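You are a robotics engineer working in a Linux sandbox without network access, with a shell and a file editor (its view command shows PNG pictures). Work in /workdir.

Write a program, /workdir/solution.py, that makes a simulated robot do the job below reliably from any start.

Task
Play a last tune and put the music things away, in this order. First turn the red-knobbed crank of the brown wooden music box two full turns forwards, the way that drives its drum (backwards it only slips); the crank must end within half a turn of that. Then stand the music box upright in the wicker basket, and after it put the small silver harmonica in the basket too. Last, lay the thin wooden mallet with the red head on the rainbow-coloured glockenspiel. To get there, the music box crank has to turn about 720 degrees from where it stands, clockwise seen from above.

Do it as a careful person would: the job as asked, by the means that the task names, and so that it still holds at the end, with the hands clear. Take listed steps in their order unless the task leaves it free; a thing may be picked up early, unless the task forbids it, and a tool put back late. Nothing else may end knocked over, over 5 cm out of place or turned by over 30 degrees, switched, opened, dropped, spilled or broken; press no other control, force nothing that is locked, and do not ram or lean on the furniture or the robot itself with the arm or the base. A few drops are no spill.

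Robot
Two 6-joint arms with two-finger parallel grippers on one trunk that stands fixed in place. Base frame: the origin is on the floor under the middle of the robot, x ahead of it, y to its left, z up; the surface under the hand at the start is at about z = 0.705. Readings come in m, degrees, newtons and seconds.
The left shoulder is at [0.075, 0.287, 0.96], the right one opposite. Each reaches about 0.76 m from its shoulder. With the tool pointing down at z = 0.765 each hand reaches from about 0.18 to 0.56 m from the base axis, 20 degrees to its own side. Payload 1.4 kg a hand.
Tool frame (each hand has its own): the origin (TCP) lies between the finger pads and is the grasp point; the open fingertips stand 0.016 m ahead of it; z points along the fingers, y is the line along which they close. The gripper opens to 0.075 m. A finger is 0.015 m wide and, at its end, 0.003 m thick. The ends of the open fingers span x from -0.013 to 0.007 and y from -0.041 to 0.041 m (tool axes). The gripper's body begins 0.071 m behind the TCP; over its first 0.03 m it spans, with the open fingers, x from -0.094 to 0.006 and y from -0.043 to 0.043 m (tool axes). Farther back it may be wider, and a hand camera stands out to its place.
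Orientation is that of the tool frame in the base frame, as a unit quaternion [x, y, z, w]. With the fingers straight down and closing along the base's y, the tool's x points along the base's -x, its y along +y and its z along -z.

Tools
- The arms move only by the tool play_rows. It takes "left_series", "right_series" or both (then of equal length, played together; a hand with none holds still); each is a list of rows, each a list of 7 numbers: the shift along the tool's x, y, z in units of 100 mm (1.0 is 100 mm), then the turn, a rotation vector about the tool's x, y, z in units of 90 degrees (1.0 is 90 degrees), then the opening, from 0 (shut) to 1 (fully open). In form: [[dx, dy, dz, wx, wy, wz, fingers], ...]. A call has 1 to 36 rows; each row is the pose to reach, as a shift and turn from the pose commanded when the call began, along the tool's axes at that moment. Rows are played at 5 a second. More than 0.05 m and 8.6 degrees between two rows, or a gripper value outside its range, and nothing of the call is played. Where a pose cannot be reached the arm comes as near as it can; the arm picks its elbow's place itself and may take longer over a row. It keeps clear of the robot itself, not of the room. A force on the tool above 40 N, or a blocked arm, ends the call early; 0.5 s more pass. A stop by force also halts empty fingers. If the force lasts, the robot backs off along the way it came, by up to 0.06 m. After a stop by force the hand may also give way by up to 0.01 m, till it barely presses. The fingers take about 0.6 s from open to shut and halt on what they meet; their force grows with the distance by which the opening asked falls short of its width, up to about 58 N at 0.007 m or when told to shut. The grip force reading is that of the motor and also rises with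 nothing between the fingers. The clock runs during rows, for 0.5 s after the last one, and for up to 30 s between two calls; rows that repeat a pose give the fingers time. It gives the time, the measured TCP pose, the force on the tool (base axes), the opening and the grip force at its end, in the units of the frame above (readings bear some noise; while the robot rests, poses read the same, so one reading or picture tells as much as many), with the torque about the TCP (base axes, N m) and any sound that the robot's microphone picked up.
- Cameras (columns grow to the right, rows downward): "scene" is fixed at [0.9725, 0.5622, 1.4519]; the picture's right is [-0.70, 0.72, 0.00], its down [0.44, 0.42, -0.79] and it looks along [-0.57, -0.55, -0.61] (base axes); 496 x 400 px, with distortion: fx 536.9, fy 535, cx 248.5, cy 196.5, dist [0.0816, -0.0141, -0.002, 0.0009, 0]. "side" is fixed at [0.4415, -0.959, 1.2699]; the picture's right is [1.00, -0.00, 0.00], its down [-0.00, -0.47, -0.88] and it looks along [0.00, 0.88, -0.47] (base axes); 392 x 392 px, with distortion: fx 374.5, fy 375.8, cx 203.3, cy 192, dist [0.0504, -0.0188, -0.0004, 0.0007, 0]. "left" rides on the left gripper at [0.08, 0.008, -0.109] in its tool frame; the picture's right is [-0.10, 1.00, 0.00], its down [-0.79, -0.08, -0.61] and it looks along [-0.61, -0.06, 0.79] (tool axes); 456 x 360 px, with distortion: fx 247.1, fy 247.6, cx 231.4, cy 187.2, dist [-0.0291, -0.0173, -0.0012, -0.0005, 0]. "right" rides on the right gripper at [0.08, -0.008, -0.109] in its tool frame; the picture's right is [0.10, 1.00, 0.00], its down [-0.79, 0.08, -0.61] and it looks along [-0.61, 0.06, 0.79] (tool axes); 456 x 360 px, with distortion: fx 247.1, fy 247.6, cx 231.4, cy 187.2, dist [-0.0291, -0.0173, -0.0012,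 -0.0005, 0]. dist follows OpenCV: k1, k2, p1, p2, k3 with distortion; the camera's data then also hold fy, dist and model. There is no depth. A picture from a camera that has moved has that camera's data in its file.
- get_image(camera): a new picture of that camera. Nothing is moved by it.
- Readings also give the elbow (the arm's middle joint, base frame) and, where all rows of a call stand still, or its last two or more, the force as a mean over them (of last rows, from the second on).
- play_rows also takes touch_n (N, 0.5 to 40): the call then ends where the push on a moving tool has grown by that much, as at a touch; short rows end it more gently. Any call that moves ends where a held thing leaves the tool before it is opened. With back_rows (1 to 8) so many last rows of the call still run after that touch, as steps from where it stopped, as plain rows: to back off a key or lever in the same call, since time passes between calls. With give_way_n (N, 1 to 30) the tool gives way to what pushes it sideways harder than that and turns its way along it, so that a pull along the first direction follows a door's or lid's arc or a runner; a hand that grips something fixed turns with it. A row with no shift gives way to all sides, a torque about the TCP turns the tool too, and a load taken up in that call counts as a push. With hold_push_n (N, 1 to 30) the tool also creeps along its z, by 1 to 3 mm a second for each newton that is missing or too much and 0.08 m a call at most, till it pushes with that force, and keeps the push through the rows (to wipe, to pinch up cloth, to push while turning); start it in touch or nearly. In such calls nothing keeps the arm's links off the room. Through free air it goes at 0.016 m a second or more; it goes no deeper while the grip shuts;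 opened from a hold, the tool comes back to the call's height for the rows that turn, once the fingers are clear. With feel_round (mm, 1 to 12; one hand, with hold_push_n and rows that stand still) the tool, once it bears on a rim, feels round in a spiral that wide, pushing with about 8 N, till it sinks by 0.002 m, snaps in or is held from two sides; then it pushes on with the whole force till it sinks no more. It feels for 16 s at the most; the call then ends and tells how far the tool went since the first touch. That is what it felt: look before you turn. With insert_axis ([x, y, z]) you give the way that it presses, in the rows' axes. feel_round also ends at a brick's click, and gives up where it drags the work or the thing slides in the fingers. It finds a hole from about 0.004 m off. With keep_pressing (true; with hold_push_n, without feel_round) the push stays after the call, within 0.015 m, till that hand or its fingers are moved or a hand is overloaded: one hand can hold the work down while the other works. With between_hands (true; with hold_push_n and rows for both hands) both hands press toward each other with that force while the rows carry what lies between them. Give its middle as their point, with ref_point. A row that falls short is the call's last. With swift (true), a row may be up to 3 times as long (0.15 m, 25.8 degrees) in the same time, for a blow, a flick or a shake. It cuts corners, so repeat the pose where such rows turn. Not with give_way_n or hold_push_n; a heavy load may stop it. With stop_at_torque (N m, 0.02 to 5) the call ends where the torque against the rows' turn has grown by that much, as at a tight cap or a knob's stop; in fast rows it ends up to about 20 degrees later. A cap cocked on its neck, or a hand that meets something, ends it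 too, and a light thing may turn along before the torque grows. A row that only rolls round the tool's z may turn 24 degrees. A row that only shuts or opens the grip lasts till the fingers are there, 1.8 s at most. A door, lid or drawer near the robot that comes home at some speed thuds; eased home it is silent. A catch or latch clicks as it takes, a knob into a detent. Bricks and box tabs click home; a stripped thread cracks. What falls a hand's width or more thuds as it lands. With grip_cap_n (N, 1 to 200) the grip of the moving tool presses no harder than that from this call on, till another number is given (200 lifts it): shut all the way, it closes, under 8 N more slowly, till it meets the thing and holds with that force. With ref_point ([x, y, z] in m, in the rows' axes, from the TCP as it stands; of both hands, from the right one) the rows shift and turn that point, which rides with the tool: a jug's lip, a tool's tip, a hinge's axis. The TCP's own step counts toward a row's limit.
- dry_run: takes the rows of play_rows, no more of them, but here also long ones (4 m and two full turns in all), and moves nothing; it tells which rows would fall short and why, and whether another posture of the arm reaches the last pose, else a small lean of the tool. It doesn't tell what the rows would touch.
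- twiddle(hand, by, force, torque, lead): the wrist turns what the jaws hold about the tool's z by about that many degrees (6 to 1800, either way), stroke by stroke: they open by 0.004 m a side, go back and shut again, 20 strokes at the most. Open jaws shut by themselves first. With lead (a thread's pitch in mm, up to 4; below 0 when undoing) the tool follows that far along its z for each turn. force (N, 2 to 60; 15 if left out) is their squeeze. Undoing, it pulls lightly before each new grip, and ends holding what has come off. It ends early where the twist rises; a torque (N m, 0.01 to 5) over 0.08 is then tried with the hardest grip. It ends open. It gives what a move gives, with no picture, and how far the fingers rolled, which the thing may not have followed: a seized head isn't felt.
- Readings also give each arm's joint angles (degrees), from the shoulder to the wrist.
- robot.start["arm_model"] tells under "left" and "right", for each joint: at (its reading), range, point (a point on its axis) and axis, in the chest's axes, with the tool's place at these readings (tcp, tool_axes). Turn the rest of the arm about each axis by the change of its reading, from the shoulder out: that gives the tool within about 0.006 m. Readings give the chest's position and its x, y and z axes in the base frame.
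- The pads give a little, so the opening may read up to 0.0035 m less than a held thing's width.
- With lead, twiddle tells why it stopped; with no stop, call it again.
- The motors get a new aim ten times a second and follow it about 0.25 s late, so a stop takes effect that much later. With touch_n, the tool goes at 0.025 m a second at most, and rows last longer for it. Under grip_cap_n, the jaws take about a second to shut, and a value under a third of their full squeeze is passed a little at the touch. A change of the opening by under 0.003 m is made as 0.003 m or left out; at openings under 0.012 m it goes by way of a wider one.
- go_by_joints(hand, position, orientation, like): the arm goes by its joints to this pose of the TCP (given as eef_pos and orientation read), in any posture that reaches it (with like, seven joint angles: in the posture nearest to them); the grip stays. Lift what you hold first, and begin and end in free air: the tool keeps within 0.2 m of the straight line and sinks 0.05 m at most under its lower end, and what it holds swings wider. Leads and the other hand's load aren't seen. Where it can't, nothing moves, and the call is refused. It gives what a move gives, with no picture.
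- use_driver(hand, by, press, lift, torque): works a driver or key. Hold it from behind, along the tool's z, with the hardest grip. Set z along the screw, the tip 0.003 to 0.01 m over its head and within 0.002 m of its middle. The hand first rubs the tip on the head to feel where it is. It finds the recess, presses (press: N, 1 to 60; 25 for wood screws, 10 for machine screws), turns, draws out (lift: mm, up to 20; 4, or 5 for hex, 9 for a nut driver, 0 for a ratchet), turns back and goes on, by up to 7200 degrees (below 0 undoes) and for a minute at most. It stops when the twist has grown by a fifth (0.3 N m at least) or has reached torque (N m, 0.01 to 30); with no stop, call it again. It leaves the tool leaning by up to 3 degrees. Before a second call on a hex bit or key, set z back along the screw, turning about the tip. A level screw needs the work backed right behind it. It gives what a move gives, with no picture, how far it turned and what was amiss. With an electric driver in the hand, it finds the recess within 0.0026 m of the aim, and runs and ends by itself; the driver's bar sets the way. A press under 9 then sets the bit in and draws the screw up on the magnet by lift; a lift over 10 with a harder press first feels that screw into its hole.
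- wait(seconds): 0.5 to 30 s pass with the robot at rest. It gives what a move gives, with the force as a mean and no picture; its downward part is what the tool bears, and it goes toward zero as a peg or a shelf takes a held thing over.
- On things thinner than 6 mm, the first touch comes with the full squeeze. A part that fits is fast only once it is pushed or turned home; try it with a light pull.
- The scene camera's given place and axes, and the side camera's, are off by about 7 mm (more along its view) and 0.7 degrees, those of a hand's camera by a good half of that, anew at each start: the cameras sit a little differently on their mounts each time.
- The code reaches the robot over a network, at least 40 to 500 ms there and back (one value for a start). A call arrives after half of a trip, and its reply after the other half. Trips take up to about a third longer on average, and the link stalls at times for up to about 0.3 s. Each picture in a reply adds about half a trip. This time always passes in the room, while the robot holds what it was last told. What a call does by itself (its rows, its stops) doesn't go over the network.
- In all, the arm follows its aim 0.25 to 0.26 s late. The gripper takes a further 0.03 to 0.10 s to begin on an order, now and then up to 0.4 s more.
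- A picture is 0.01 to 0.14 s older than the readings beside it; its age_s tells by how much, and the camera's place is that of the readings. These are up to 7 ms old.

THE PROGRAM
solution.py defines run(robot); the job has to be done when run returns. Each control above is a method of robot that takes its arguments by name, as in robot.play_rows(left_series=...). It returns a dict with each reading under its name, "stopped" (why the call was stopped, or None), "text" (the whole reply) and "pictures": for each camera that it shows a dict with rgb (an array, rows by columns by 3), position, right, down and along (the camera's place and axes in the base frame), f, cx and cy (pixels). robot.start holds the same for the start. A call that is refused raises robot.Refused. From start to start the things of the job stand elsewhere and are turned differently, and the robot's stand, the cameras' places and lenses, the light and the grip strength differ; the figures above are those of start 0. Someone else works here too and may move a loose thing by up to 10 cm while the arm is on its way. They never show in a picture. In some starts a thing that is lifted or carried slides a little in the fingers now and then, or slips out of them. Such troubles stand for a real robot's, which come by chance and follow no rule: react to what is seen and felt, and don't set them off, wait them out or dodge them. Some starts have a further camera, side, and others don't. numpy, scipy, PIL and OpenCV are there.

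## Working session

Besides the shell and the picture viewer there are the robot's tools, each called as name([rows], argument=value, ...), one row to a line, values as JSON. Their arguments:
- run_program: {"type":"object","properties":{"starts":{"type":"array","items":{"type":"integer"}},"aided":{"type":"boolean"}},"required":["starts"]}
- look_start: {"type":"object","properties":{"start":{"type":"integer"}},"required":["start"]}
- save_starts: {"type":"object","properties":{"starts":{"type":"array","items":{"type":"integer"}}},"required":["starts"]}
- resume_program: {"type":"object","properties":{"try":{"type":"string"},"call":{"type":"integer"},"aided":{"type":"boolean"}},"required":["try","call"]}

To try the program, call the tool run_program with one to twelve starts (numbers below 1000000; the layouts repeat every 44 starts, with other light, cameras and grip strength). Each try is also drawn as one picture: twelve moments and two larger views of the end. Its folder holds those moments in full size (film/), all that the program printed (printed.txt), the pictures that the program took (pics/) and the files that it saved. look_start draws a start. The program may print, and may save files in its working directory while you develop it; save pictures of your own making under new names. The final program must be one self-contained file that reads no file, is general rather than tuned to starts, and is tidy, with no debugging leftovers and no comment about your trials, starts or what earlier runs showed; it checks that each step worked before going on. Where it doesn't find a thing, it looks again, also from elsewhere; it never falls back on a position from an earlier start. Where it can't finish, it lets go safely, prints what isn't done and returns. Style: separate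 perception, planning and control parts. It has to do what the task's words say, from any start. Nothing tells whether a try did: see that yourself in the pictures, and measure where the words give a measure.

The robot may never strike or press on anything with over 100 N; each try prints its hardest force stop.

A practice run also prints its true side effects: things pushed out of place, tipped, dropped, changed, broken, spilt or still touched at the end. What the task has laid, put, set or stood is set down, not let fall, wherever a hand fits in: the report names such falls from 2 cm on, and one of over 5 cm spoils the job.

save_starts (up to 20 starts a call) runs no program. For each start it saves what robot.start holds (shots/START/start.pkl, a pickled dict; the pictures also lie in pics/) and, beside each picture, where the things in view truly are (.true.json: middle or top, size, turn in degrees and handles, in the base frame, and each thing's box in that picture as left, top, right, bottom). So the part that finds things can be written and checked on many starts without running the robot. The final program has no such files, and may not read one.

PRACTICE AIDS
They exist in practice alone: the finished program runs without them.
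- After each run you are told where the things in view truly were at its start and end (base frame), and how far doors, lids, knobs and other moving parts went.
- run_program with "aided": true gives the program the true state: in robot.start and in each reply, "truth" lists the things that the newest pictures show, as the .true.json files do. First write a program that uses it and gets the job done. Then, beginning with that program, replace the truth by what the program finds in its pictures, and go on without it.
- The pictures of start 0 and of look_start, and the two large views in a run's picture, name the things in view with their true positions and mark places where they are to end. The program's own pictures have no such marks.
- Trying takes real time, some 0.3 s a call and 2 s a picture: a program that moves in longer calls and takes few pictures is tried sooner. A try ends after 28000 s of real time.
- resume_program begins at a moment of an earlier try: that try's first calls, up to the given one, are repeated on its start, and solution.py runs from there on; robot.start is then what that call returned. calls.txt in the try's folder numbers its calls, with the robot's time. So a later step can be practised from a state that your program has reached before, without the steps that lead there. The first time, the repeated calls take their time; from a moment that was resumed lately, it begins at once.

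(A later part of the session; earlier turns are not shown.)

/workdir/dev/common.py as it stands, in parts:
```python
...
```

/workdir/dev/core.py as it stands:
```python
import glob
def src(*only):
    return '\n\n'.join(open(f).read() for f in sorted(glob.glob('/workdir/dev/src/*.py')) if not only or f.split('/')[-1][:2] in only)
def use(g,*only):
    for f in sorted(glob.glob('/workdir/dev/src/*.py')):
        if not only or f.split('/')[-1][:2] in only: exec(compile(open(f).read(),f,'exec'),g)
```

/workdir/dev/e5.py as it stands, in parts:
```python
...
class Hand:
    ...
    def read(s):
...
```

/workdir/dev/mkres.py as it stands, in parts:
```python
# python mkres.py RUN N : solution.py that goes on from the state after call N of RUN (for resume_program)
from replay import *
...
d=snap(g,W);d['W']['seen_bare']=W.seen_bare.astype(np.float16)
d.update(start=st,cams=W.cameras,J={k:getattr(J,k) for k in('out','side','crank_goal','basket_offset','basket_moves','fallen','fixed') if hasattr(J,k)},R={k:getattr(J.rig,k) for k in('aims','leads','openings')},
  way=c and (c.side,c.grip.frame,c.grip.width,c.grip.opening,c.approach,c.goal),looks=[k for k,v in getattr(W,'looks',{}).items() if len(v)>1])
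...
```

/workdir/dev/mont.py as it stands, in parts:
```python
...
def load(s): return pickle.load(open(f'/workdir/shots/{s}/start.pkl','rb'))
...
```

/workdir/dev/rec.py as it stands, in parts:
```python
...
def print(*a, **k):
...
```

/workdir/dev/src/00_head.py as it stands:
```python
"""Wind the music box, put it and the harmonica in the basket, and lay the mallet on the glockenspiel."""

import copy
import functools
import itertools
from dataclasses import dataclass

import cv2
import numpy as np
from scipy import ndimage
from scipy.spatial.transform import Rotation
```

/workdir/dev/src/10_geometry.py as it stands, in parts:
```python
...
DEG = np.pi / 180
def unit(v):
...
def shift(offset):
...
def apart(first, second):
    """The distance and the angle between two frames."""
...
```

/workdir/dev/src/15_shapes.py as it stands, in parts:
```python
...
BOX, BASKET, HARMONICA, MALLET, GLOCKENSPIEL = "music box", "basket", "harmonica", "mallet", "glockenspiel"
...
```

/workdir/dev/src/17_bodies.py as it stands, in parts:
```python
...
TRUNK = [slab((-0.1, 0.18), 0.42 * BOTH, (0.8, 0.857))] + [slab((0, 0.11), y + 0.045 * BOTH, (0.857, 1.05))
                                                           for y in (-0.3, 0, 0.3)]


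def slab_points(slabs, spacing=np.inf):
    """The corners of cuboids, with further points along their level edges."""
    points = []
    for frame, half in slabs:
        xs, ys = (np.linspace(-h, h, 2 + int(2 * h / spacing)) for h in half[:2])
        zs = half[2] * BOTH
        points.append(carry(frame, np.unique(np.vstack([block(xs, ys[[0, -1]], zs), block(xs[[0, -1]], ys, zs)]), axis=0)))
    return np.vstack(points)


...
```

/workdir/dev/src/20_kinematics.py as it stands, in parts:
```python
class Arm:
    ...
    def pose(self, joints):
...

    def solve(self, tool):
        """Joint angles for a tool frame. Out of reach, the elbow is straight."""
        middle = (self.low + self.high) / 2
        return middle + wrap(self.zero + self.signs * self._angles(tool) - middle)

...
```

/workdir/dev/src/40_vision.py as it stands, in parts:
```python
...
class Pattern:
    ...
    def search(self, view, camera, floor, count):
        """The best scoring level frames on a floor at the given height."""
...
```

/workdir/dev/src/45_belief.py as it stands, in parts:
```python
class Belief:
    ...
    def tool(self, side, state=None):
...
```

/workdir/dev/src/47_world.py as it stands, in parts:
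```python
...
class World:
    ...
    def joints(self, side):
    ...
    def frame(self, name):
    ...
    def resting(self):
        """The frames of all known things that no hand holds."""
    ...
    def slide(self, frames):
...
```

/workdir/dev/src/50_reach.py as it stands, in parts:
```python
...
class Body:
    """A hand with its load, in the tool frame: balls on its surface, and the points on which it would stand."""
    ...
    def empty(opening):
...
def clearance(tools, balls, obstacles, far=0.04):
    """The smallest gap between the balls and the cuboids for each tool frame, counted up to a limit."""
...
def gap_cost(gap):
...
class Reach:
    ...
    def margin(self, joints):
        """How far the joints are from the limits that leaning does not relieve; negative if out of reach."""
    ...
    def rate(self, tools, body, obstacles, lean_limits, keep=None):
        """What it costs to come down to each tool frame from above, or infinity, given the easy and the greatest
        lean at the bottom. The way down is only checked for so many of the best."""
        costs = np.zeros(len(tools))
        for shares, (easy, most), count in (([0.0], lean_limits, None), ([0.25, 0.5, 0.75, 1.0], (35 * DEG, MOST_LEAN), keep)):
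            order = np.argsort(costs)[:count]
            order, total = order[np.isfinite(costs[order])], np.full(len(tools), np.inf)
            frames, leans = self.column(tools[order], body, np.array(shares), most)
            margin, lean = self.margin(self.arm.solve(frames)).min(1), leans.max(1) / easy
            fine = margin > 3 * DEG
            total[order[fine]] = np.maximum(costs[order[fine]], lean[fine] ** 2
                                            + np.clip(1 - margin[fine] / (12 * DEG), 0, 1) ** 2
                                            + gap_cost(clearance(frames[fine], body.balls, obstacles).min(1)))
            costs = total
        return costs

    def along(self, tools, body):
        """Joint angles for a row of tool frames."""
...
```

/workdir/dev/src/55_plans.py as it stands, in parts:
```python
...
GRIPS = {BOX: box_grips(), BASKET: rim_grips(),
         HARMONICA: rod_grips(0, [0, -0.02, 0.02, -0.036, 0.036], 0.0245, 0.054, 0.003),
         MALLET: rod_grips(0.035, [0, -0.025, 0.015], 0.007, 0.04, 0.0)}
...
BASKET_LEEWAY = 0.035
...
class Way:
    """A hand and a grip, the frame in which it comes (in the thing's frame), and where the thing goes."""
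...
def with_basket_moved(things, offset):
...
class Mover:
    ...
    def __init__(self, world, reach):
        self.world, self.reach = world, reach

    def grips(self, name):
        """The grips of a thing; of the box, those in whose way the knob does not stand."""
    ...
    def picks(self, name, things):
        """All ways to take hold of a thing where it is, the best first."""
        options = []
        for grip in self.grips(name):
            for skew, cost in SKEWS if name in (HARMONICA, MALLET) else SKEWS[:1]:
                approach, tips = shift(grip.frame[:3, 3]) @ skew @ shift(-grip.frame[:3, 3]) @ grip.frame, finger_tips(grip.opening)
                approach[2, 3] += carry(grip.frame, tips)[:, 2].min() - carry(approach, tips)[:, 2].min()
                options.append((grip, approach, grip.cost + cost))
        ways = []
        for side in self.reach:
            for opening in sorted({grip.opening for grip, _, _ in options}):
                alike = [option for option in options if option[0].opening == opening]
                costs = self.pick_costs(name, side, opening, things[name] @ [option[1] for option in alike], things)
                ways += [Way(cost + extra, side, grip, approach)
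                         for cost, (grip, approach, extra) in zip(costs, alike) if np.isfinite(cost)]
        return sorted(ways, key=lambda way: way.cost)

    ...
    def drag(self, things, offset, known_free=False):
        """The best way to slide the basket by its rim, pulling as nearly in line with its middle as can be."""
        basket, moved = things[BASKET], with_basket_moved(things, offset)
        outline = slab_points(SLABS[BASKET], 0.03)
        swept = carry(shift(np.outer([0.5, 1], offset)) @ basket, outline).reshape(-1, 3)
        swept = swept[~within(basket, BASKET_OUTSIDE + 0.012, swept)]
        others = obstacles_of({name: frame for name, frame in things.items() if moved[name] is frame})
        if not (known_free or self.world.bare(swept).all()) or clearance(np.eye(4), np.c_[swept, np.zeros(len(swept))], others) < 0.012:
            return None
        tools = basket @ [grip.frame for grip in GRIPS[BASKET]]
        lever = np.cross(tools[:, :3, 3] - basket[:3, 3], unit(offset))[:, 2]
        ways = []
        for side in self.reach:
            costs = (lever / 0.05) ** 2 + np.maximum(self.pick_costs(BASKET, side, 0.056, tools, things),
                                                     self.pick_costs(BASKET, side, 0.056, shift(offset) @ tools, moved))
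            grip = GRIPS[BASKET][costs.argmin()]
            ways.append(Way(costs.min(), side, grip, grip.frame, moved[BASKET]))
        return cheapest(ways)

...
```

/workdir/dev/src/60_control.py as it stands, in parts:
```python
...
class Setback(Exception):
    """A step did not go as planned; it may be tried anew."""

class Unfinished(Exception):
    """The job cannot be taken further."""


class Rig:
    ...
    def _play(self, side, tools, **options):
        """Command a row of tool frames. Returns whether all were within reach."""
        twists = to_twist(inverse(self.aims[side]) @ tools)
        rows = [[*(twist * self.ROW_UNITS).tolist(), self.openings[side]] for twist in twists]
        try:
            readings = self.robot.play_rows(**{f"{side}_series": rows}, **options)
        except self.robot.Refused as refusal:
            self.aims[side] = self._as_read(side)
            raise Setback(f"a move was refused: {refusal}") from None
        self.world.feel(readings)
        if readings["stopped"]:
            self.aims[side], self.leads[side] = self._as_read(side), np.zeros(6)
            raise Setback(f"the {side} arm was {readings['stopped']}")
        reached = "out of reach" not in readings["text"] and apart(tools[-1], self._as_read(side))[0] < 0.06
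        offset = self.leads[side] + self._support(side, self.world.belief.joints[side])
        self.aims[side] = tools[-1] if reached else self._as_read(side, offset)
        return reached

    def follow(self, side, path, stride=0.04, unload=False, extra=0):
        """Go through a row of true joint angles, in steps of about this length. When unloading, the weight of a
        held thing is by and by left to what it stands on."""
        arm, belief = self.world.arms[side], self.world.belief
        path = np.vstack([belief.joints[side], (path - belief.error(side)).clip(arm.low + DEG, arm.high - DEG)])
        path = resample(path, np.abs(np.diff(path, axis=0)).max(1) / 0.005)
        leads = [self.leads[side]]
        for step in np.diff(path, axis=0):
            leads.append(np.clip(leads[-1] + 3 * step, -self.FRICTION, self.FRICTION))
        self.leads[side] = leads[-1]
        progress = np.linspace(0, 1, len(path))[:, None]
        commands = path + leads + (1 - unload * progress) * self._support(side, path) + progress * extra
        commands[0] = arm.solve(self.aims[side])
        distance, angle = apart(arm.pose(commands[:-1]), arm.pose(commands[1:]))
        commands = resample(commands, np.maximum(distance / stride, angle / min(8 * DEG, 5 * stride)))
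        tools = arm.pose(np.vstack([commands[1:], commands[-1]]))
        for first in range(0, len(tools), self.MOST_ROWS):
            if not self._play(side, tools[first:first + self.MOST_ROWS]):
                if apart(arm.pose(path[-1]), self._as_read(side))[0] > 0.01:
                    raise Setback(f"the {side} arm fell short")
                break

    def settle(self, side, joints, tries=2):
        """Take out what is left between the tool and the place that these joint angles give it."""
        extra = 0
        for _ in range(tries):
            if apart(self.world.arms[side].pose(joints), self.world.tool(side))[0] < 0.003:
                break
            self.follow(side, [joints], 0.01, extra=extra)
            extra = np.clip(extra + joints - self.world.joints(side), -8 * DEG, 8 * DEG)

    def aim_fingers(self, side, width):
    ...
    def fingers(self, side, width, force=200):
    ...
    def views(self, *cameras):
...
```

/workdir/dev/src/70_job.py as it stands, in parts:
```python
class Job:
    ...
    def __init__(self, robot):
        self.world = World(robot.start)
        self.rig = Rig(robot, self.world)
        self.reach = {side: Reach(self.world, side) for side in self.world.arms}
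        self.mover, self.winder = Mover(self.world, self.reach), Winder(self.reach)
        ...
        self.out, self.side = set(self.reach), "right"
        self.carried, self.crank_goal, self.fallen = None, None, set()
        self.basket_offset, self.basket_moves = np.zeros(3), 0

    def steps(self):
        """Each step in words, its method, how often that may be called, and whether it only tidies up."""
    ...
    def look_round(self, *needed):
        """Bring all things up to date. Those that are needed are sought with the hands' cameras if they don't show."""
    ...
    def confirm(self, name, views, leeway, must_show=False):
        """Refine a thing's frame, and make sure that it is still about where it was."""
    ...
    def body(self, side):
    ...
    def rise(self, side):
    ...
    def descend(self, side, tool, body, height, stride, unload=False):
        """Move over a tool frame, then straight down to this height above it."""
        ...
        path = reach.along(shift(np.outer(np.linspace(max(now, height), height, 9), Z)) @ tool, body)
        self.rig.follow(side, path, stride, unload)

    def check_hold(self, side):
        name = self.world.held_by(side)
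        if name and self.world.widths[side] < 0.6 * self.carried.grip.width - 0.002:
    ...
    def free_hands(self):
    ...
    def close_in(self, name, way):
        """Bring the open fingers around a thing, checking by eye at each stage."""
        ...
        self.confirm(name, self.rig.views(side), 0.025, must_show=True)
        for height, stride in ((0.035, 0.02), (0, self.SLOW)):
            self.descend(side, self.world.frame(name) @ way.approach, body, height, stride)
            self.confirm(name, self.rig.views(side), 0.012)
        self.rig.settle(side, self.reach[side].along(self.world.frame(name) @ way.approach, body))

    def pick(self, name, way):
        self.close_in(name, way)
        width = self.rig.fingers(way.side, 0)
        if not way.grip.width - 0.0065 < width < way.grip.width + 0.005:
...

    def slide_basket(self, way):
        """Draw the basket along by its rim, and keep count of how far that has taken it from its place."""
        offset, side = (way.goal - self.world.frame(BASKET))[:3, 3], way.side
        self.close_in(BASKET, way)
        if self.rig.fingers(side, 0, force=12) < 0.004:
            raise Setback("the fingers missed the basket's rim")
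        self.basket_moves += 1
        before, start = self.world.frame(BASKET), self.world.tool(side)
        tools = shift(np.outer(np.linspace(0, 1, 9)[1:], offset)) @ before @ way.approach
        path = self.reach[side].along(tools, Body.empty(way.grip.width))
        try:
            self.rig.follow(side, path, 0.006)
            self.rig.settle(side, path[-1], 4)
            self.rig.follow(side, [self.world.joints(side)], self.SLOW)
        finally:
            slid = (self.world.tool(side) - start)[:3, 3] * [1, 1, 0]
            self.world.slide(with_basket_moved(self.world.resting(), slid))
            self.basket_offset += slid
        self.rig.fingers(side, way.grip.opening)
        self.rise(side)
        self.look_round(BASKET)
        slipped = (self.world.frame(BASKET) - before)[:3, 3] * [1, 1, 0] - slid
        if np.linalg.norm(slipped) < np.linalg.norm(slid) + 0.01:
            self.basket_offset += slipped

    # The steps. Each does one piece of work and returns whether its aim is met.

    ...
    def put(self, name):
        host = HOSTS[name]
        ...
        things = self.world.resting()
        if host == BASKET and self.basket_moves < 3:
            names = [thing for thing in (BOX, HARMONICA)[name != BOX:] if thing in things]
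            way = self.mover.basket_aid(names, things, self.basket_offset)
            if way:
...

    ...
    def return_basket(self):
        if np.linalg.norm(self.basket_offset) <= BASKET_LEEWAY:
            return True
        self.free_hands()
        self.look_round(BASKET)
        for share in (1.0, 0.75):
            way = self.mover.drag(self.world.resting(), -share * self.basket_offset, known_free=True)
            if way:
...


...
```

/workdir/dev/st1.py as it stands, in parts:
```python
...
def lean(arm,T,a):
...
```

```bash
cd /workdir/dev; python - <<'E'
import glob,re,numpy as np
R=[]
for f in sorted(glob.glob('../runs/01[3-8]_*/trace.txt')):
    L=open(f).read().split('\n')
    for i,l in enumerate(L):
        m=re.search(r'follow (.) to \((\S+) (\S+) (\S+) .*lean (\d+) el (\d+) off \[(.*?)\] F \[(.*?)\] w (\S+)',l)
        if m:
            off=np.array(eval(m[7]));w=float(m[9]);z=float(m[4])
            if z<.86 and (w>.038): R.append((np.linalg.norm(off),f[8:-10],l[:100]))
R.sort(reverse=True);print(len(R),np.percentile([r[0] for r in R],[50,90,99]))
for r in R[:16]: print('%.0f'%r[0],*r[1:])
E
```

```text
462 [ 2.23606798  5.09901951 11.87826541]
26 018_start103 131 follow l to (0.266 0.384 0.729 -177) lean 24 el 111 off [23, 6, 11] F [-3, -1, 10] w 0.0536 
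26 018_start103 133 follow l to (0.266 0.384 0.729 -177) lean 24 el 111 off [23, 7, 10] F [-2, 0, 10] w 0.0536 
23 018_start103 134 follow l to (0.266 0.384 0.729 -177) lean 24 el 111 off [21, 6, 8] F [-3, -1, 17] w 0.0536 
17 018_start131 216 follow l to (0.517 0.141 0.818 121) lean 1 el 42 off [-7, 3, -15] F [-3, 2, 0] w 0.0561 
12 013_start40  53 follow l to (0.623 0.198 0.829 -86) lean 12 el 40 off [-5, 0, -11] F [6, -1, 1] w 0.0561 
12 013_start40  77 follow l to (0.547 0.262 0.857 -85) lean 0 el 55 off [-4, 1, -11] F [-6, 0, 0] w 0.0557 
11 018_start89 132 follow l to (0.407 0.295 0.724 143) lean 30 el 134 off [-11, 3, 1] F [-7, 0, 11] w 0.0537 
11 018_start89 133 follow l to (0.407 0.295 0.724 143) lean 30 el 134 off [-11, 3, 0] F [-11, 3, 18] w 0.0534 
10 018_start89 130 follow l to (0.404 0.297 0.725 143) lean 30 el 135 off [-10, 1, -2] F [-2, 1, 9] w 0.0537 
10 018_start131 212 follow l to (0.516 0.142 0.819 121) lean 1 el 40 off [-6, 2, -8] F [-4, 2, 0] w 0.0561 
10 018_start89  78 follow l to (0.649 0.286 0.832 65) lean 14 el 40 off [-5, 2, -8] F [-4, 0, -3] w 0.0564 
9 018_start89 128 follow l to (0.404 0.299 0.760 146) lean 30 el 134 off [-8, 1, -5] F [2, 0, 1] w 0.0537 
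9 018_start103 208 follow r to (0.257 -0.142 0.757 130) lean 25 el 133 off [-8, -1, -5] F [0, 0, 2] w 0.0400 
9 018_start112  58 follow l to (0.578 0.285 0.821 78) lean 0 el 44 off [-4, 1, -8] F [6, -1, 0] w 0.0559 
9 018_start89 163 follow l to (0.528 0.304 0.823 60) lean 0 el 79 off [-6, 2, -6] F [-2, 0, 1] w 0.0561 
9 018_start89  97 follow l to (0.473 0.178 0.814 -122) lean 48 el 94 off [-6, 2, -6] F [-2, 1, 2] w 0.0524 
```

```bash
cd /workdir/dev; python - <<'E'
import glob,re,numpy as np
R=[]
for f in sorted(glob.glob('../runs/01[3-8]_*/trace.txt')):
    L=open(f).read().split('\n')
    for i,l in enumerate(L):
        m=re.search(r'follow (.) to \((\S+) (\S+) (\S+) .*lean (\d+) el (\d+) off \[(.*?)\] F \[(.*?)\] w (\S+)',l)
        if m:
            off=np.array(eval(m[7]));w=float(m[9]);z=float(m[4])
            if z<.86 and (w<.038) and not (.0075<w<.013): R.append((np.linalg.norm(off),f[8:-10],l[:100]))
R.sort(reverse=True);print(len(R),np.percentile([r[0] for r in R],[50,90,99]))
for r in R[:12]: print('%.0f'%r[0],*r[1:])
E
grep -E "locate harmo|PRINT|fingers|transfer harm" ../runs/018_start131/trace.txt | tail -32 | cut -c1-150
```

```text
668 [ 2.82842712  7.73900439 12.23277636]
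20 014_start23 117 follow l to (0.713 0.329 0.725 -157) lean 44 el 37 off [8, 0, 18] F [-7, -1, 4] w 0.0273 
18 018_start111 118 follow l to (0.706 0.334 0.728 -154) lean 41 el 37 off [6, 0, 17] F [-5, -1, 4] w 0.0272 
14 014_start26  33 follow r to (0.485 0.080 0.819 -58) lean 15 el 38 off [-3, -4, -13] F [-3, -3, -2] w 0.0314 
14 018_start89 142 follow l to (0.667 0.355 0.774 -131) lean 32 el 41 off [-9, 2, -10] F [0, 0, 2] w 0.0272 
13 015_start31  89 follow l to (0.707 0.183 0.769 177) lean 43 el 37 off [-7, 2, -11] F [-5, 1, 1] w 0.0273 
13 018_start131 157 follow l to (0.708 0.270 0.784 -123) lean 45 el 42 off [-8, 1, -10] F [-1, 0, 0] w 0.0275 
12 014_start14 151 follow l to (0.604 0.245 0.732 -80) lean 5 el 38 off [-3, 0, 12] F [-6, 1, 6] w 0.0272 
12 013_start40 147 follow l to (0.752 0.248 0.824 -175) lean 54 el 35 off [2, 0, 12] F [-11, 2, -3] w 0.0297 
12 018_start97 201 follow r to (0.552 -0.472 0.734 61) lean 2 el 42 off [-1, -1, 12] F [-3, 0, 6] w 0.0067 
12 018_start100 132 follow l to (0.686 0.213 0.738 -150) lean 39 el 40 off [1, -1, 12] F [-8, 1, 6] w 0.0273 
12 014_start18  96 follow l to (0.545 0.421 0.741 -179) lean 5 el 37 off [1, -1, 12] F [6, 2, 6] w 0.0272 
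12 014_start14 180 follow r to (0.554 -0.308 0.735 90) lean 3 el 58 off [-1, -1, 12] F [-1, -1, 7] w 0.0067 
126 locate harmo ok (0.425 0.128 0.705 -15) sc 0.74/0.7 si 0.88/0.7 le 0.00/0.0 true (0.424 0.121 164) 
133 fingers left ask 0.0457 got 0.0458 
137 locate harmo ok (0.425 0.127 0.705 -15) sc 0.76/0.7 si 0.89/0.7 le 0.00/0.0 true (0.424 0.121 164) 
140 locate harmo ok (0.425 0.127 0.705 -15) sc 0.74/0.7 si 0.93/0.7 le 0.00/0.0 true (0.424 0.121 164) 
140 transfer harmonica left g[20]* cost 5.1 (0.725 0.273 0.712 46) 
142 locate harmo ok (0.424 0.126 0.706 -14) le 0.80/0.5 true (0.424 0.121 164) 
144 locate harmo ok (0.423 0.125 0.707 -14) le 0.58/1.0 +2 true (0.424 0.121 164) 
146 locate harmo ok (0.422 0.125 0.706 -15) le 0.53/1.0 +2 true (0.424 0.121 164) 
149 fingers left ask 0.0000 got 0.0277 
151 locate harmo ok (0.419 0.133 0.869 -15) le 0.51/0.8 true (0.428 0.124 164) 
155 locate harmo ok (0.725 0.271 0.876 48) sc 0.34/0.2 si 0.86/0.2 le 0.39/0.8 true (0.726 0.260 -133) 
162 fingers left ask 0.0433 got 0.0433 
166 locate harmo UNSEEN (0.713 0.265 0.713 47) sc 0.00/0.0 si 0.00/0.0 le 0.00/0.0 true (0.717 0.261 -136) 
170 locate harmo UNSEEN (0.713 0.265 0.713 47) le 0.42/0.8 sc 0.00/0.0 si 0.00/0.0 +18 true (0.717 0.261 -136) 
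174 locate harmo UNSEEN (0.713 0.265 0.713 47) le 0.00/0.0 sc 0.00/0.0 si 0.00/0.0 +18 true (0.717 0.261 -136) 
178 locate harmo UNSEEN (0.712 0.266 0.713 45) le 0.66/0.1 sc 0.00/0.0 si 0.00/0.0 +18 true (0.717 0.261 -136) 
182 locate harmo UNSEEN (0.712 0.266 0.713 45) le 0.00/0.0 sc 0.00/0.0 si 0.00/0.0 +18 true (0.717 0.261 -136) 
186 locate harmo UNSEEN (0.712 0.266 0.713 46) le 0.46/0.7 sc 0.00/0.0 si 0.00/0.0 +18 true (0.717 0.261 -136) 
191 locate harmo UNSEEN (0.712 0.266 0.713 46) ri 0.00/0.0 sc 0.00/0.0 si 0.00/0.0 +18 true (0.717 0.261 -136) 
195 locate harmo UNSEEN (0.712 0.266 0.713 46) ri 0.00/0.0 sc 0.00/0.0 si 0.00/0.0 +18 true (0.717 0.261 -136) 
199 locate harmo UNSEEN (0.712 0.266 0.713 46) ri 0.00/0.0 sc 0.00/0.0 si 0.00/0.0 +18 true (0.717 0.261 -136) 
203 locate harmo UNSEEN (0.712 0.266 0.713 46) ri 0.00/0.0 sc 0.00/0.0 si 0.00/0.0 +18 true (0.717 0.261 -136) 
203 PRINT The harmonica went to its place, but that could not be confirmed (the harmonica was not found).
206 locate harmo UNSEEN (0.712 0.266 0.713 46) sc 0.00/0.0 si 0.00/0.0 ri 0.00/0.0 true (0.717 0.261 -136) 
218 fingers left ask 0.0000 got 0.0097 
225 fingers left ask 0.0560 got 0.0559 
229 locate harmo UNSEEN (0.807 0.319 0.713 46) sc 0.00/0.0 si 0.00/0.0 le 0.47/0.6 +18 true (0.812 0.314 -134) 
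232 locate harmo UNSEEN (0.807 0.319 0.713 46) sc 0.00/0.0 si 0.00/0.0 le 0.48/0.6 +18 true (0.812 0.314 -134) 
240 fingers right ask 0.0000 got 0.0066 
246 locate harmo UNSEEN (0.808 0.319 0.713 46) sc 0.00/0.0 si 0.00/0.0 ri 0.00/0.0 true (0.812 0.314 -134) 
253 fingers right ask 0.0226 got 0.0227 
257 locate harmo UNSEEN (0.808 0.320 0.713 46) sc 0.00/0.0 si 0.00/0.0 ri 0.00/0.0 true (0.812 0.314 -134) 
```

```bash
cd /workdir/dev; python - <<'E'
import re
def sub(f,a,b,n=1):
    s=open(f).read();assert s.count(a)>=1,(f,a);open(f,'w').write(s.replace(a,b) if n==0 else s.replace(a,b,n))
sub('src/20_kinematics.py','''    def solve(self, tool):''','''    def motor(self, tool):
        """The middle of the motor that stands out on the outer side of the wrist."""
        wrist = tool[..., :3, :] @ np.r_[self.wrist, 1]
        return wrist + 0.08 * unit(np.cross(tool[..., :3, 2], np.cross(Z, wrist - self.points[0])))

    def solve(self, tool):''')
sub('src/17_bodies.py','''def slab_points(''','''MOTOR_BALL = np.array([[0, 0, 0, 0.035]])


def slab_points(''')
sub('src/17_bodies.py','''(-0.3, 0, 0.3)]


MOTOR''','''(-0.3, 0, 0.3)]
MOTOR''')
sub('src/50_reach.py','''            fine = margin > 3 * DEG
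            total[order[fine]] = np.maximum(costs[order[fine]], lean[fine] ** 2
                                            + np.clip(1 - margin[fine] / (12 * DEG), 0, 1) ** 2
                                            + gap_cost(clearance(frames[fine], body.balls, obstacles).min(1)))
''','''            fine = margin > 3 * DEG
            gap = np.minimum(clearance(frames[fine], body.balls, obstacles),
                             clearance(shift(self.arm.motor(frames[fine])), MOTOR_BALL, obstacles)).min(1)
            cost = lean[fine] ** 2 + np.clip(1 - margin[fine] / (12 * DEG), 0, 1) ** 2 + gap_cost(gap)
            total[order[fine]] = np.maximum(costs[order[fine]], cost)
''')
# control
sub('src/60_control.py','''class Unfinished(''','''class Obstructed(Setback):
    """Something held the arm up."""


class Unfinished(''')
sub('src/60_control.py','''            raise Setback(f"the {side} arm was {readings['stopped']}")''','''            raise Obstructed(f"the {side} arm was {readings['stopped']}")''')
sub('src/60_control.py','[0] < 0.06\n','[0] < 0.12\n')
sub('src/60_control.py','''        commands[0] = arm.solve(self.aims[side])
''','''        commands = np.vstack([arm.solve(self.aims[side]), commands[1:].clip(arm.low + DEG / 2, arm.high - DEG / 2)])
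''')
sub('src/60_control.py','''    def settle(self, side, joints, tries=2):
        """Take out what is left between the tool and the place that these joint angles give it."""
        extra = 0
        for _ in range(tries):
            if apart(self.world.arms[side].pose(joints), self.world.tool(side))[0] < 0.003:
                break
            self.follow(side, [joints], 0.01, extra=extra)
            extra = np.clip(extra + joints - self.world.joints(side), -8 * DEG, 8 * DEG)
''','''    def lag(self, side, joints):
        """How far the tool is from the place that these joint angles give it."""
        return apart(self.world.arms[side].pose(joints), self.world.tool(side))[0]

    def settle(self, side, joints, tries=2, leeway=0.003):
        """Take out the lag by leading the commands further and further."""
        extra = 0
        for _ in range(tries):
            if self.lag(side, joints) < leeway:
                break
            self.follow(side, [joints], 0.01, extra=extra)
            extra = np.clip(extra + joints - self.world.joints(side), -10 * DEG, 10 * DEG)
''')
# job
J='src/70_job.py'
sub(J,"self.basket_offset, self.basket_moves = np.zeros(3), 0","self.slid_from = []")
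sub(J,'''        self.rig.follow(side, path, stride, unload)
''','''        self.rig.follow(side, path, stride, unload)
        if body.load is None and self.rig.lag(side, path[-1]) > 0.021:
            raise Obstructed(f"the {side} hand was held up on its way down")
''')
sub(J,'''        for height, stride in ((0.035, 0.02), (0, self.SLOW)):
            self.descend(side, self.world.frame(name) @ way.approach, body, height, stride)
            self.confirm(name, self.rig.views(side), 0.012)
''','''        for height, stride in ((0.035, 0.02), (0, self.SLOW)):
            try:
                self.descend(side, self.world.frame(name) @ way.approach, body, height, stride)
            except Obstructed:
                self.mover.shunned[side, way.grip] += 2
                raise
            self.confirm(name, self.rig.views(side), 0.012)
''')
s=open(J).read();a=s.index('    def slide_basket');b=s.index('    # The steps.')
s=s[:a]+'''    def slide_basket(self, way):
        """Draw the basket along by its rim."""
        offset, side = (way.goal - self.world.frame(BASKET))[:3, 3], way.side
        self.close_in(BASKET, way)
        if self.rig.fingers(side, 0, force=12) < 0.004:
            raise Setback("the fingers missed the basket's rim")
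        self.slid_from.append(self.world.frame(BASKET))
        start = self.world.tool(side)
        tools = shift(np.outer(np.linspace(0, 1, 9)[1:], offset)) @ self.world.frame(BASKET) @ way.approach
        path = self.reach[side].along(tools, Body.empty(way.grip.width))
        try:
            self.rig.follow(side, path, 0.006)
            self.rig.settle(side, path[-1], 5, 0.006)
            self.rig.follow(side, [self.world.joints(side)], self.SLOW)
        finally:
            slid = (self.world.tool(side) - start)[:3, 3] * [1, 1, 0]
            self.world.slide(with_basket_moved(self.world.resting(), slid))
        self.rig.fingers(side, way.grip.opening)
        self.rise(side)

    def basket_offset(self):
        """How far the basket stands from where it was before the hands slid it."""
        return (self.world.frame(BASKET) - self.slid_from[0])[:3, 3] * [1, 1, 0] if self.slid_from else np.zeros(3)

'''+s[b:];open(J,'w').write(s)
sub(J,"self.basket_moves < 3","len(self.slid_from) < 3")
sub(J,"things, self.basket_offset)","things, self.basket_offset())")
sub(J,'''        if np.linalg.norm(self.basket_offset) <= BASKET_LEEWAY:
            return True
        self.free_hands()
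        self.look_round(BASKET)
''','''        if self.slid_from:
            self.free_hands()
            self.look_round(BASKET)
        if np.linalg.norm(self.basket_offset()) <= BASKET_LEEWAY:
            return True
''')
sub(J,"-share * self.basket_offset,","-share * self.basket_offset(),")
P='src/55_plans.py'
sub(P,"        self.world, self.reach = world, reach\n","        self.world, self.reach = world, reach\n        self.shunned = collections.Counter()\n")
sub(P,"Way(cost + extra, side, grip, approach)\n","Way(cost + extra + self.shunned[side, grip], side, grip, approach)\n")
sub(P,'''            grip = GRIPS[BASKET][costs.argmin()]
''','''            costs += [self.shunned[side, grip] for grip in GRIPS[BASKET]]
            grip = GRIPS[BASKET][costs.argmin()]
''')
sub('src/00_head.py','import copy\n','import collections\nimport copy\n')
sub('mkres.py',"'basket_offset','basket_moves'","'slid_from'")
E
bash par.sh fake.py 1 9 10 12 15 21 23 24 32 34 36 38 40 43 8 0
```

```text
0 r-126 r-293 r-484 r-657 r-720 bask l45:0.0 musi l0:1.9 harm l22:5.0 mall r1:0.0 calls 73 rows 774 19s
1 musi r3:35.5 l-173 l-347 l-532 l-708 bask l53:0.7 musi l3:6.8 harm l2:3.4 bask l53:0.7 mall r0:0.5 calls 96 rows 1012 15s
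8 r-197 r-364 r-555 r-720 bask l54:0.0 musi r0:3.9 musi l0:1.3 harm l0:0.4 bask l54:0.0 mall r1:0.1 calls 95 rows 1002 18s
9 r-102 r-287 r-460 r-646 r-720 bask l58:0.4 musi r4:6.5 musi l4:3.6 harm l12:1.5 bask l54:1.8 mall r0:0.0 calls 102 rows 1005 18s
10 l-203 l-388 l-579 l-720 bask l26:0.0 musi r3:5.5 musi l4:1.1 harm l0:0.6 bask l26:0.0 mall r1:0.3 calls 94 rows 960 18s
12 r-155 r-323 r-514 r-687 r-720 musi l4:5.1 bask l42:0.1 harm l18:2.2 bask l42:0.1 mall r4:0.1 calls 83 rows 878 25s
15 r-114 r-299 r-472 r-657 r-720 bask l36:0.0 musi l0:2.0 harm l31:7.7 bask l38:0.0 mall r13:0.3 calls 81 rows 850 40s
21 r-144 r-311 r-502 r-669 r-720 bask l26:0.0 musi r1:4.1 musi l4:1.5 harm l5:1.3 bask l26:0.0 mall r0:0.0 calls 97 rows 1039 21s
23 r-167 r-341 r-526 r-697 r-720 musi r3:6.9 musi l0:2.7 harm l20:1.9 mall r0:0.4 calls 75 rows 851 8s
24 r-167 r-341 r-532 r-702 r-720 bask l1:0.0 musi r2:8.2 musi l3:4.7 harm l3:2.9 bask l1:0.1 mall r1:0.3 calls 98 rows 1077 19s
32 r-155 r-341 r-514 r-699 r-720 bask l24:0.2 musi l0:1.2 harm l0:0.5 bask l24:0.3 mall r1:0.0 calls 83 rows 820 15s
34 r-78 r-269 r-437 r-628 r-720 musi l4:4.4 harm l12:2.2 mall r0:0.1 calls 63 rows 720 12s
36 r-108 r-299 r-466 r-657 r-720 musi r4:4.8 musi l4:1.9 harm l4:0.9 mall r1:0.0 calls 75 rows 769 8s
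38 r-203 r-382 r-573 r-720 bask l67:0.1 musi l4:1.7 harm l6:0.5 bask l64:0.1 mall r0:0.1 calls 79 rows 815 16s
40 r-167 r-341 r-532 r-702 r-720 bask l0:0.5 musi r2:7.4 musi l3:4.3 harm l1:5.8 bask l0:0.6 mall r1:0.2 calls 98 rows 1050 31s
43 r-167 r-335 r-526 r-697 r-720 bask l1:0.0 musi r2:5.8 musi l4:2.9 harm l21:3.1 bask l70:1.9 mall r0:0.1 calls 98 rows 1003 22s
```

```bash
cd /workdir/dev; cat vw.py; python replay.py 018_start131; rm -f ../v/a.png; python vw.py 018_start131 harmonica 170:left 178:left 186:left 229:left
```

```text
# python vw.py RUN NAME call[:cam] ... : overlays before (green) / after (red) a locate with the current code
from replay import *
g={};core.use(g);globals().update({k:v for k,v in g.items() if k[:2]!='__' and k!='run'})
import functools
@functools.cache
def S(run): return pickle.load(open(f'/workdir/dev/snaps/{run}.pkl','rb'))
@functools.cache
def LOG(run): return Rb(run,0)
def case(run,s):
    L=LOG(run);W=World.__new__(World)
    if not hasattr(case,'pat'): case.pat=World(L.start).patterns
    P=g['Pattern'];g['Pattern']=lambda sh:None;W=World(L.start);g['Pattern']=P;W.patterns=case.pat
    d=copy.deepcopy(s['state']);vars(W.belief).update(d['B']);vars(W).update(d['W']);W.seen_bare=W.seen_bare.astype(float);B=W.belief.fork()
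    vs=[W.develop(c,(L.all[i-1][2] if i else L.start)['pictures'][c]) for c,i in s['views']];W.belief=B
    return W,vs
if __name__=='__main__':
    run,name=sys.argv[1:3];name=[n for n in SHAPES if n.startswith(name)][0];ims=[]
    for a in sys.argv[3:]:
        s=[s for s in S(run) if s['call']==int(a.split(':')[0]) and s['name']==name][0];W,vs=case(run,s)
        v=[v for v in vs if ':' not in a or v.camera==a.split(':')[1]][0];B=W.belief.fork();M=[];m0=W._match
        def m(b,vv,n,r): o=m0(b,vv,n,r);M.append('%s %.2f/%.1f'%(vv.camera,*o));return o
        W._match=m;ok=W.locate(name,vs);print(a,ok,M[:len(vs)],W.frame(name)[:3,3].round(3))
        im=overlay(g,W,v,[name],B,1.);im2=overlay(g,W,v,[name],None,1.);im[(im2==(0,255,0)).all(-1)]=(255,0,0);cv2.putText(im,a,(5,18),0,.6,(255,255,255));ims.append(im)
    import os;os.system('rm -f /workdir/v/a.png');save('a',mont(ims,3,456,360))
018_start131 150 257
170:left False ['left 0.38/0.7', 'scene 0.00/0.0', 'side 0.00/0.0'] [0.713 0.265 0.713]
178:left False ['left 0.67/0.1', 'scene 0.00/0.0', 'side 0.00/0.0'] [0.712 0.266 0.713]
186:left False ['left 0.46/0.7', 'scene 0.00/0.0', 'side 0.00/0.0'] [0.712 0.266 0.713]
229:left False ['scene 0.00/0.0', 'side 0.00/0.0', 'left 0.44/0.6'] [0.804 0.318 0.713]
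```

View /workdir/v/a.png

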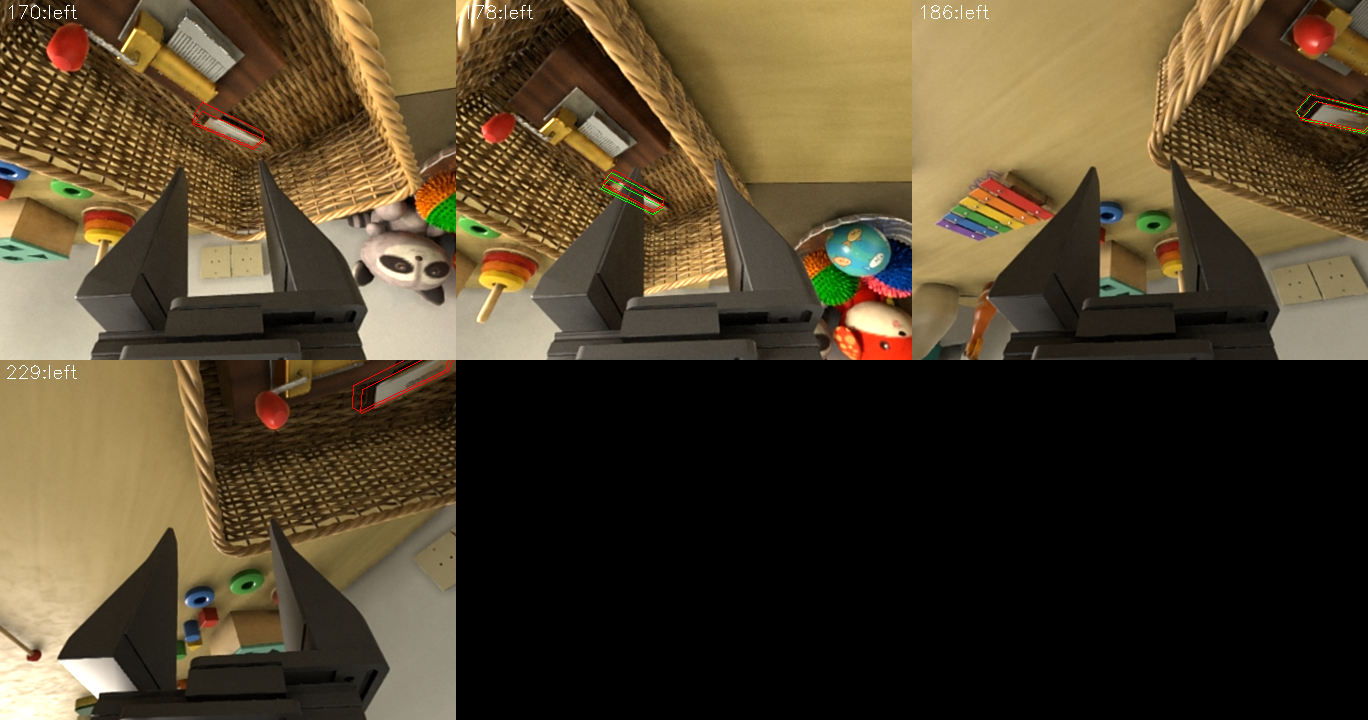

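```bash
cd /workdir/dev; cat w1.py; cat common.py | head -40; ls ../shots | wc -l; python - <<'E'
import glob,pickle
print([f.split('/')[2] for f in glob.glob('../shots/*/start.pkl') if 'side' not in pickle.load(open(f,'rb'))['pictures']])
print([f.split('/')[2] for f in glob.glob('../runs/*/log.pkl') if isinstance(pickle.load(open(f,'rb')),tuple) and 'side' not in pickle.load(open(f,'rb'))[0].get('pictures',{'side':1})] if 0 else '')
E
```

```text
from common import *
import core,time; core.use(globals(),'00','10','15','17','20','40','45','47')
np.set_printoptions(precision=1,suppress=True,linewidth=200)
TN={BOX:'music box',BASKET:'wicker basket',HARMONICA:'harmonica',MALLET:'glockenspiel mallet',GLOCKENSPIEL:'toy glockenspiel'}
def tframe(t): return level(*t['centre'][:2],.705,t['yaw']*DEG)
def err(W,n,T):
    if n not in W.belief.anchors: return '%s ---'%n[:4]
    E=W.frame(n);O=tframe(T[TN[n]]);dy=yaw_of(E)-yaw_of(O);dy=wrap(2*dy)/2 if n in(BASKET,HARMONICA) else wrap(dy)
    d=np.hypot(*(E-O)[:2,3])
    return '%s %3.0f %4.0f%s'%(n[:4],d*1000,dy/DEG,'!!' if d>.05 or abs(dy)>15*DEG else '')
if __name__=='__main__':
  for s in range(int(sys.argv[1]),60,2):
    t0=time.time();d=load(s);T=truth(s);W=World(d);V=[W.develop(c,p) for c,p in d['pictures'].items()];o=[]
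    for n in (BASKET,GLOCKENSPIEL,BOX,HARMONICA,MALLET): o.append(W.locate(n,V))
    c=BOX in W.belief.anchors and W.read_crank(V,0.)
    print(s,*[err(W,n,T)+('' if k else '?') for n,k in zip((BASKET,GLOCKENSPIEL,BOX,HARMONICA,MALLET),o)],'crank',c and round(W.crank/DEG),'%.0fs'%(time.time()-t0),sep=' | ',flush=True)
import json,glob,pickle,numpy as np,cv2,sys
sys.path.insert(0,'/workdir/dev'); sys.path.insert(0,'/workdir')
from mont import load,mont,save
def truth(s):
    T={}
    for f in glob.glob(f'/workdir/shots/{s}/pics/*.true.json'):
        for t in json.load(open(f))['things']: T[t['name']]=t
    return T
def tcam(s,c): return {t['name']:t for t in json.load(open(f'/workdir/shots/{s}/pics/000_{c}.true.json'))['things']}
def runlog(run):
    f=sorted(glob.glob(f'/workdir/runs/{run}*/log.pkl'),key=len)[0]
    return pickle.load(open(f,'rb'))
def bright(im,g=None):
    g=g or 200/np.percentile(im,98)
    return np.clip(im*g,0,255).astype(np.uint8)
60
[]
```

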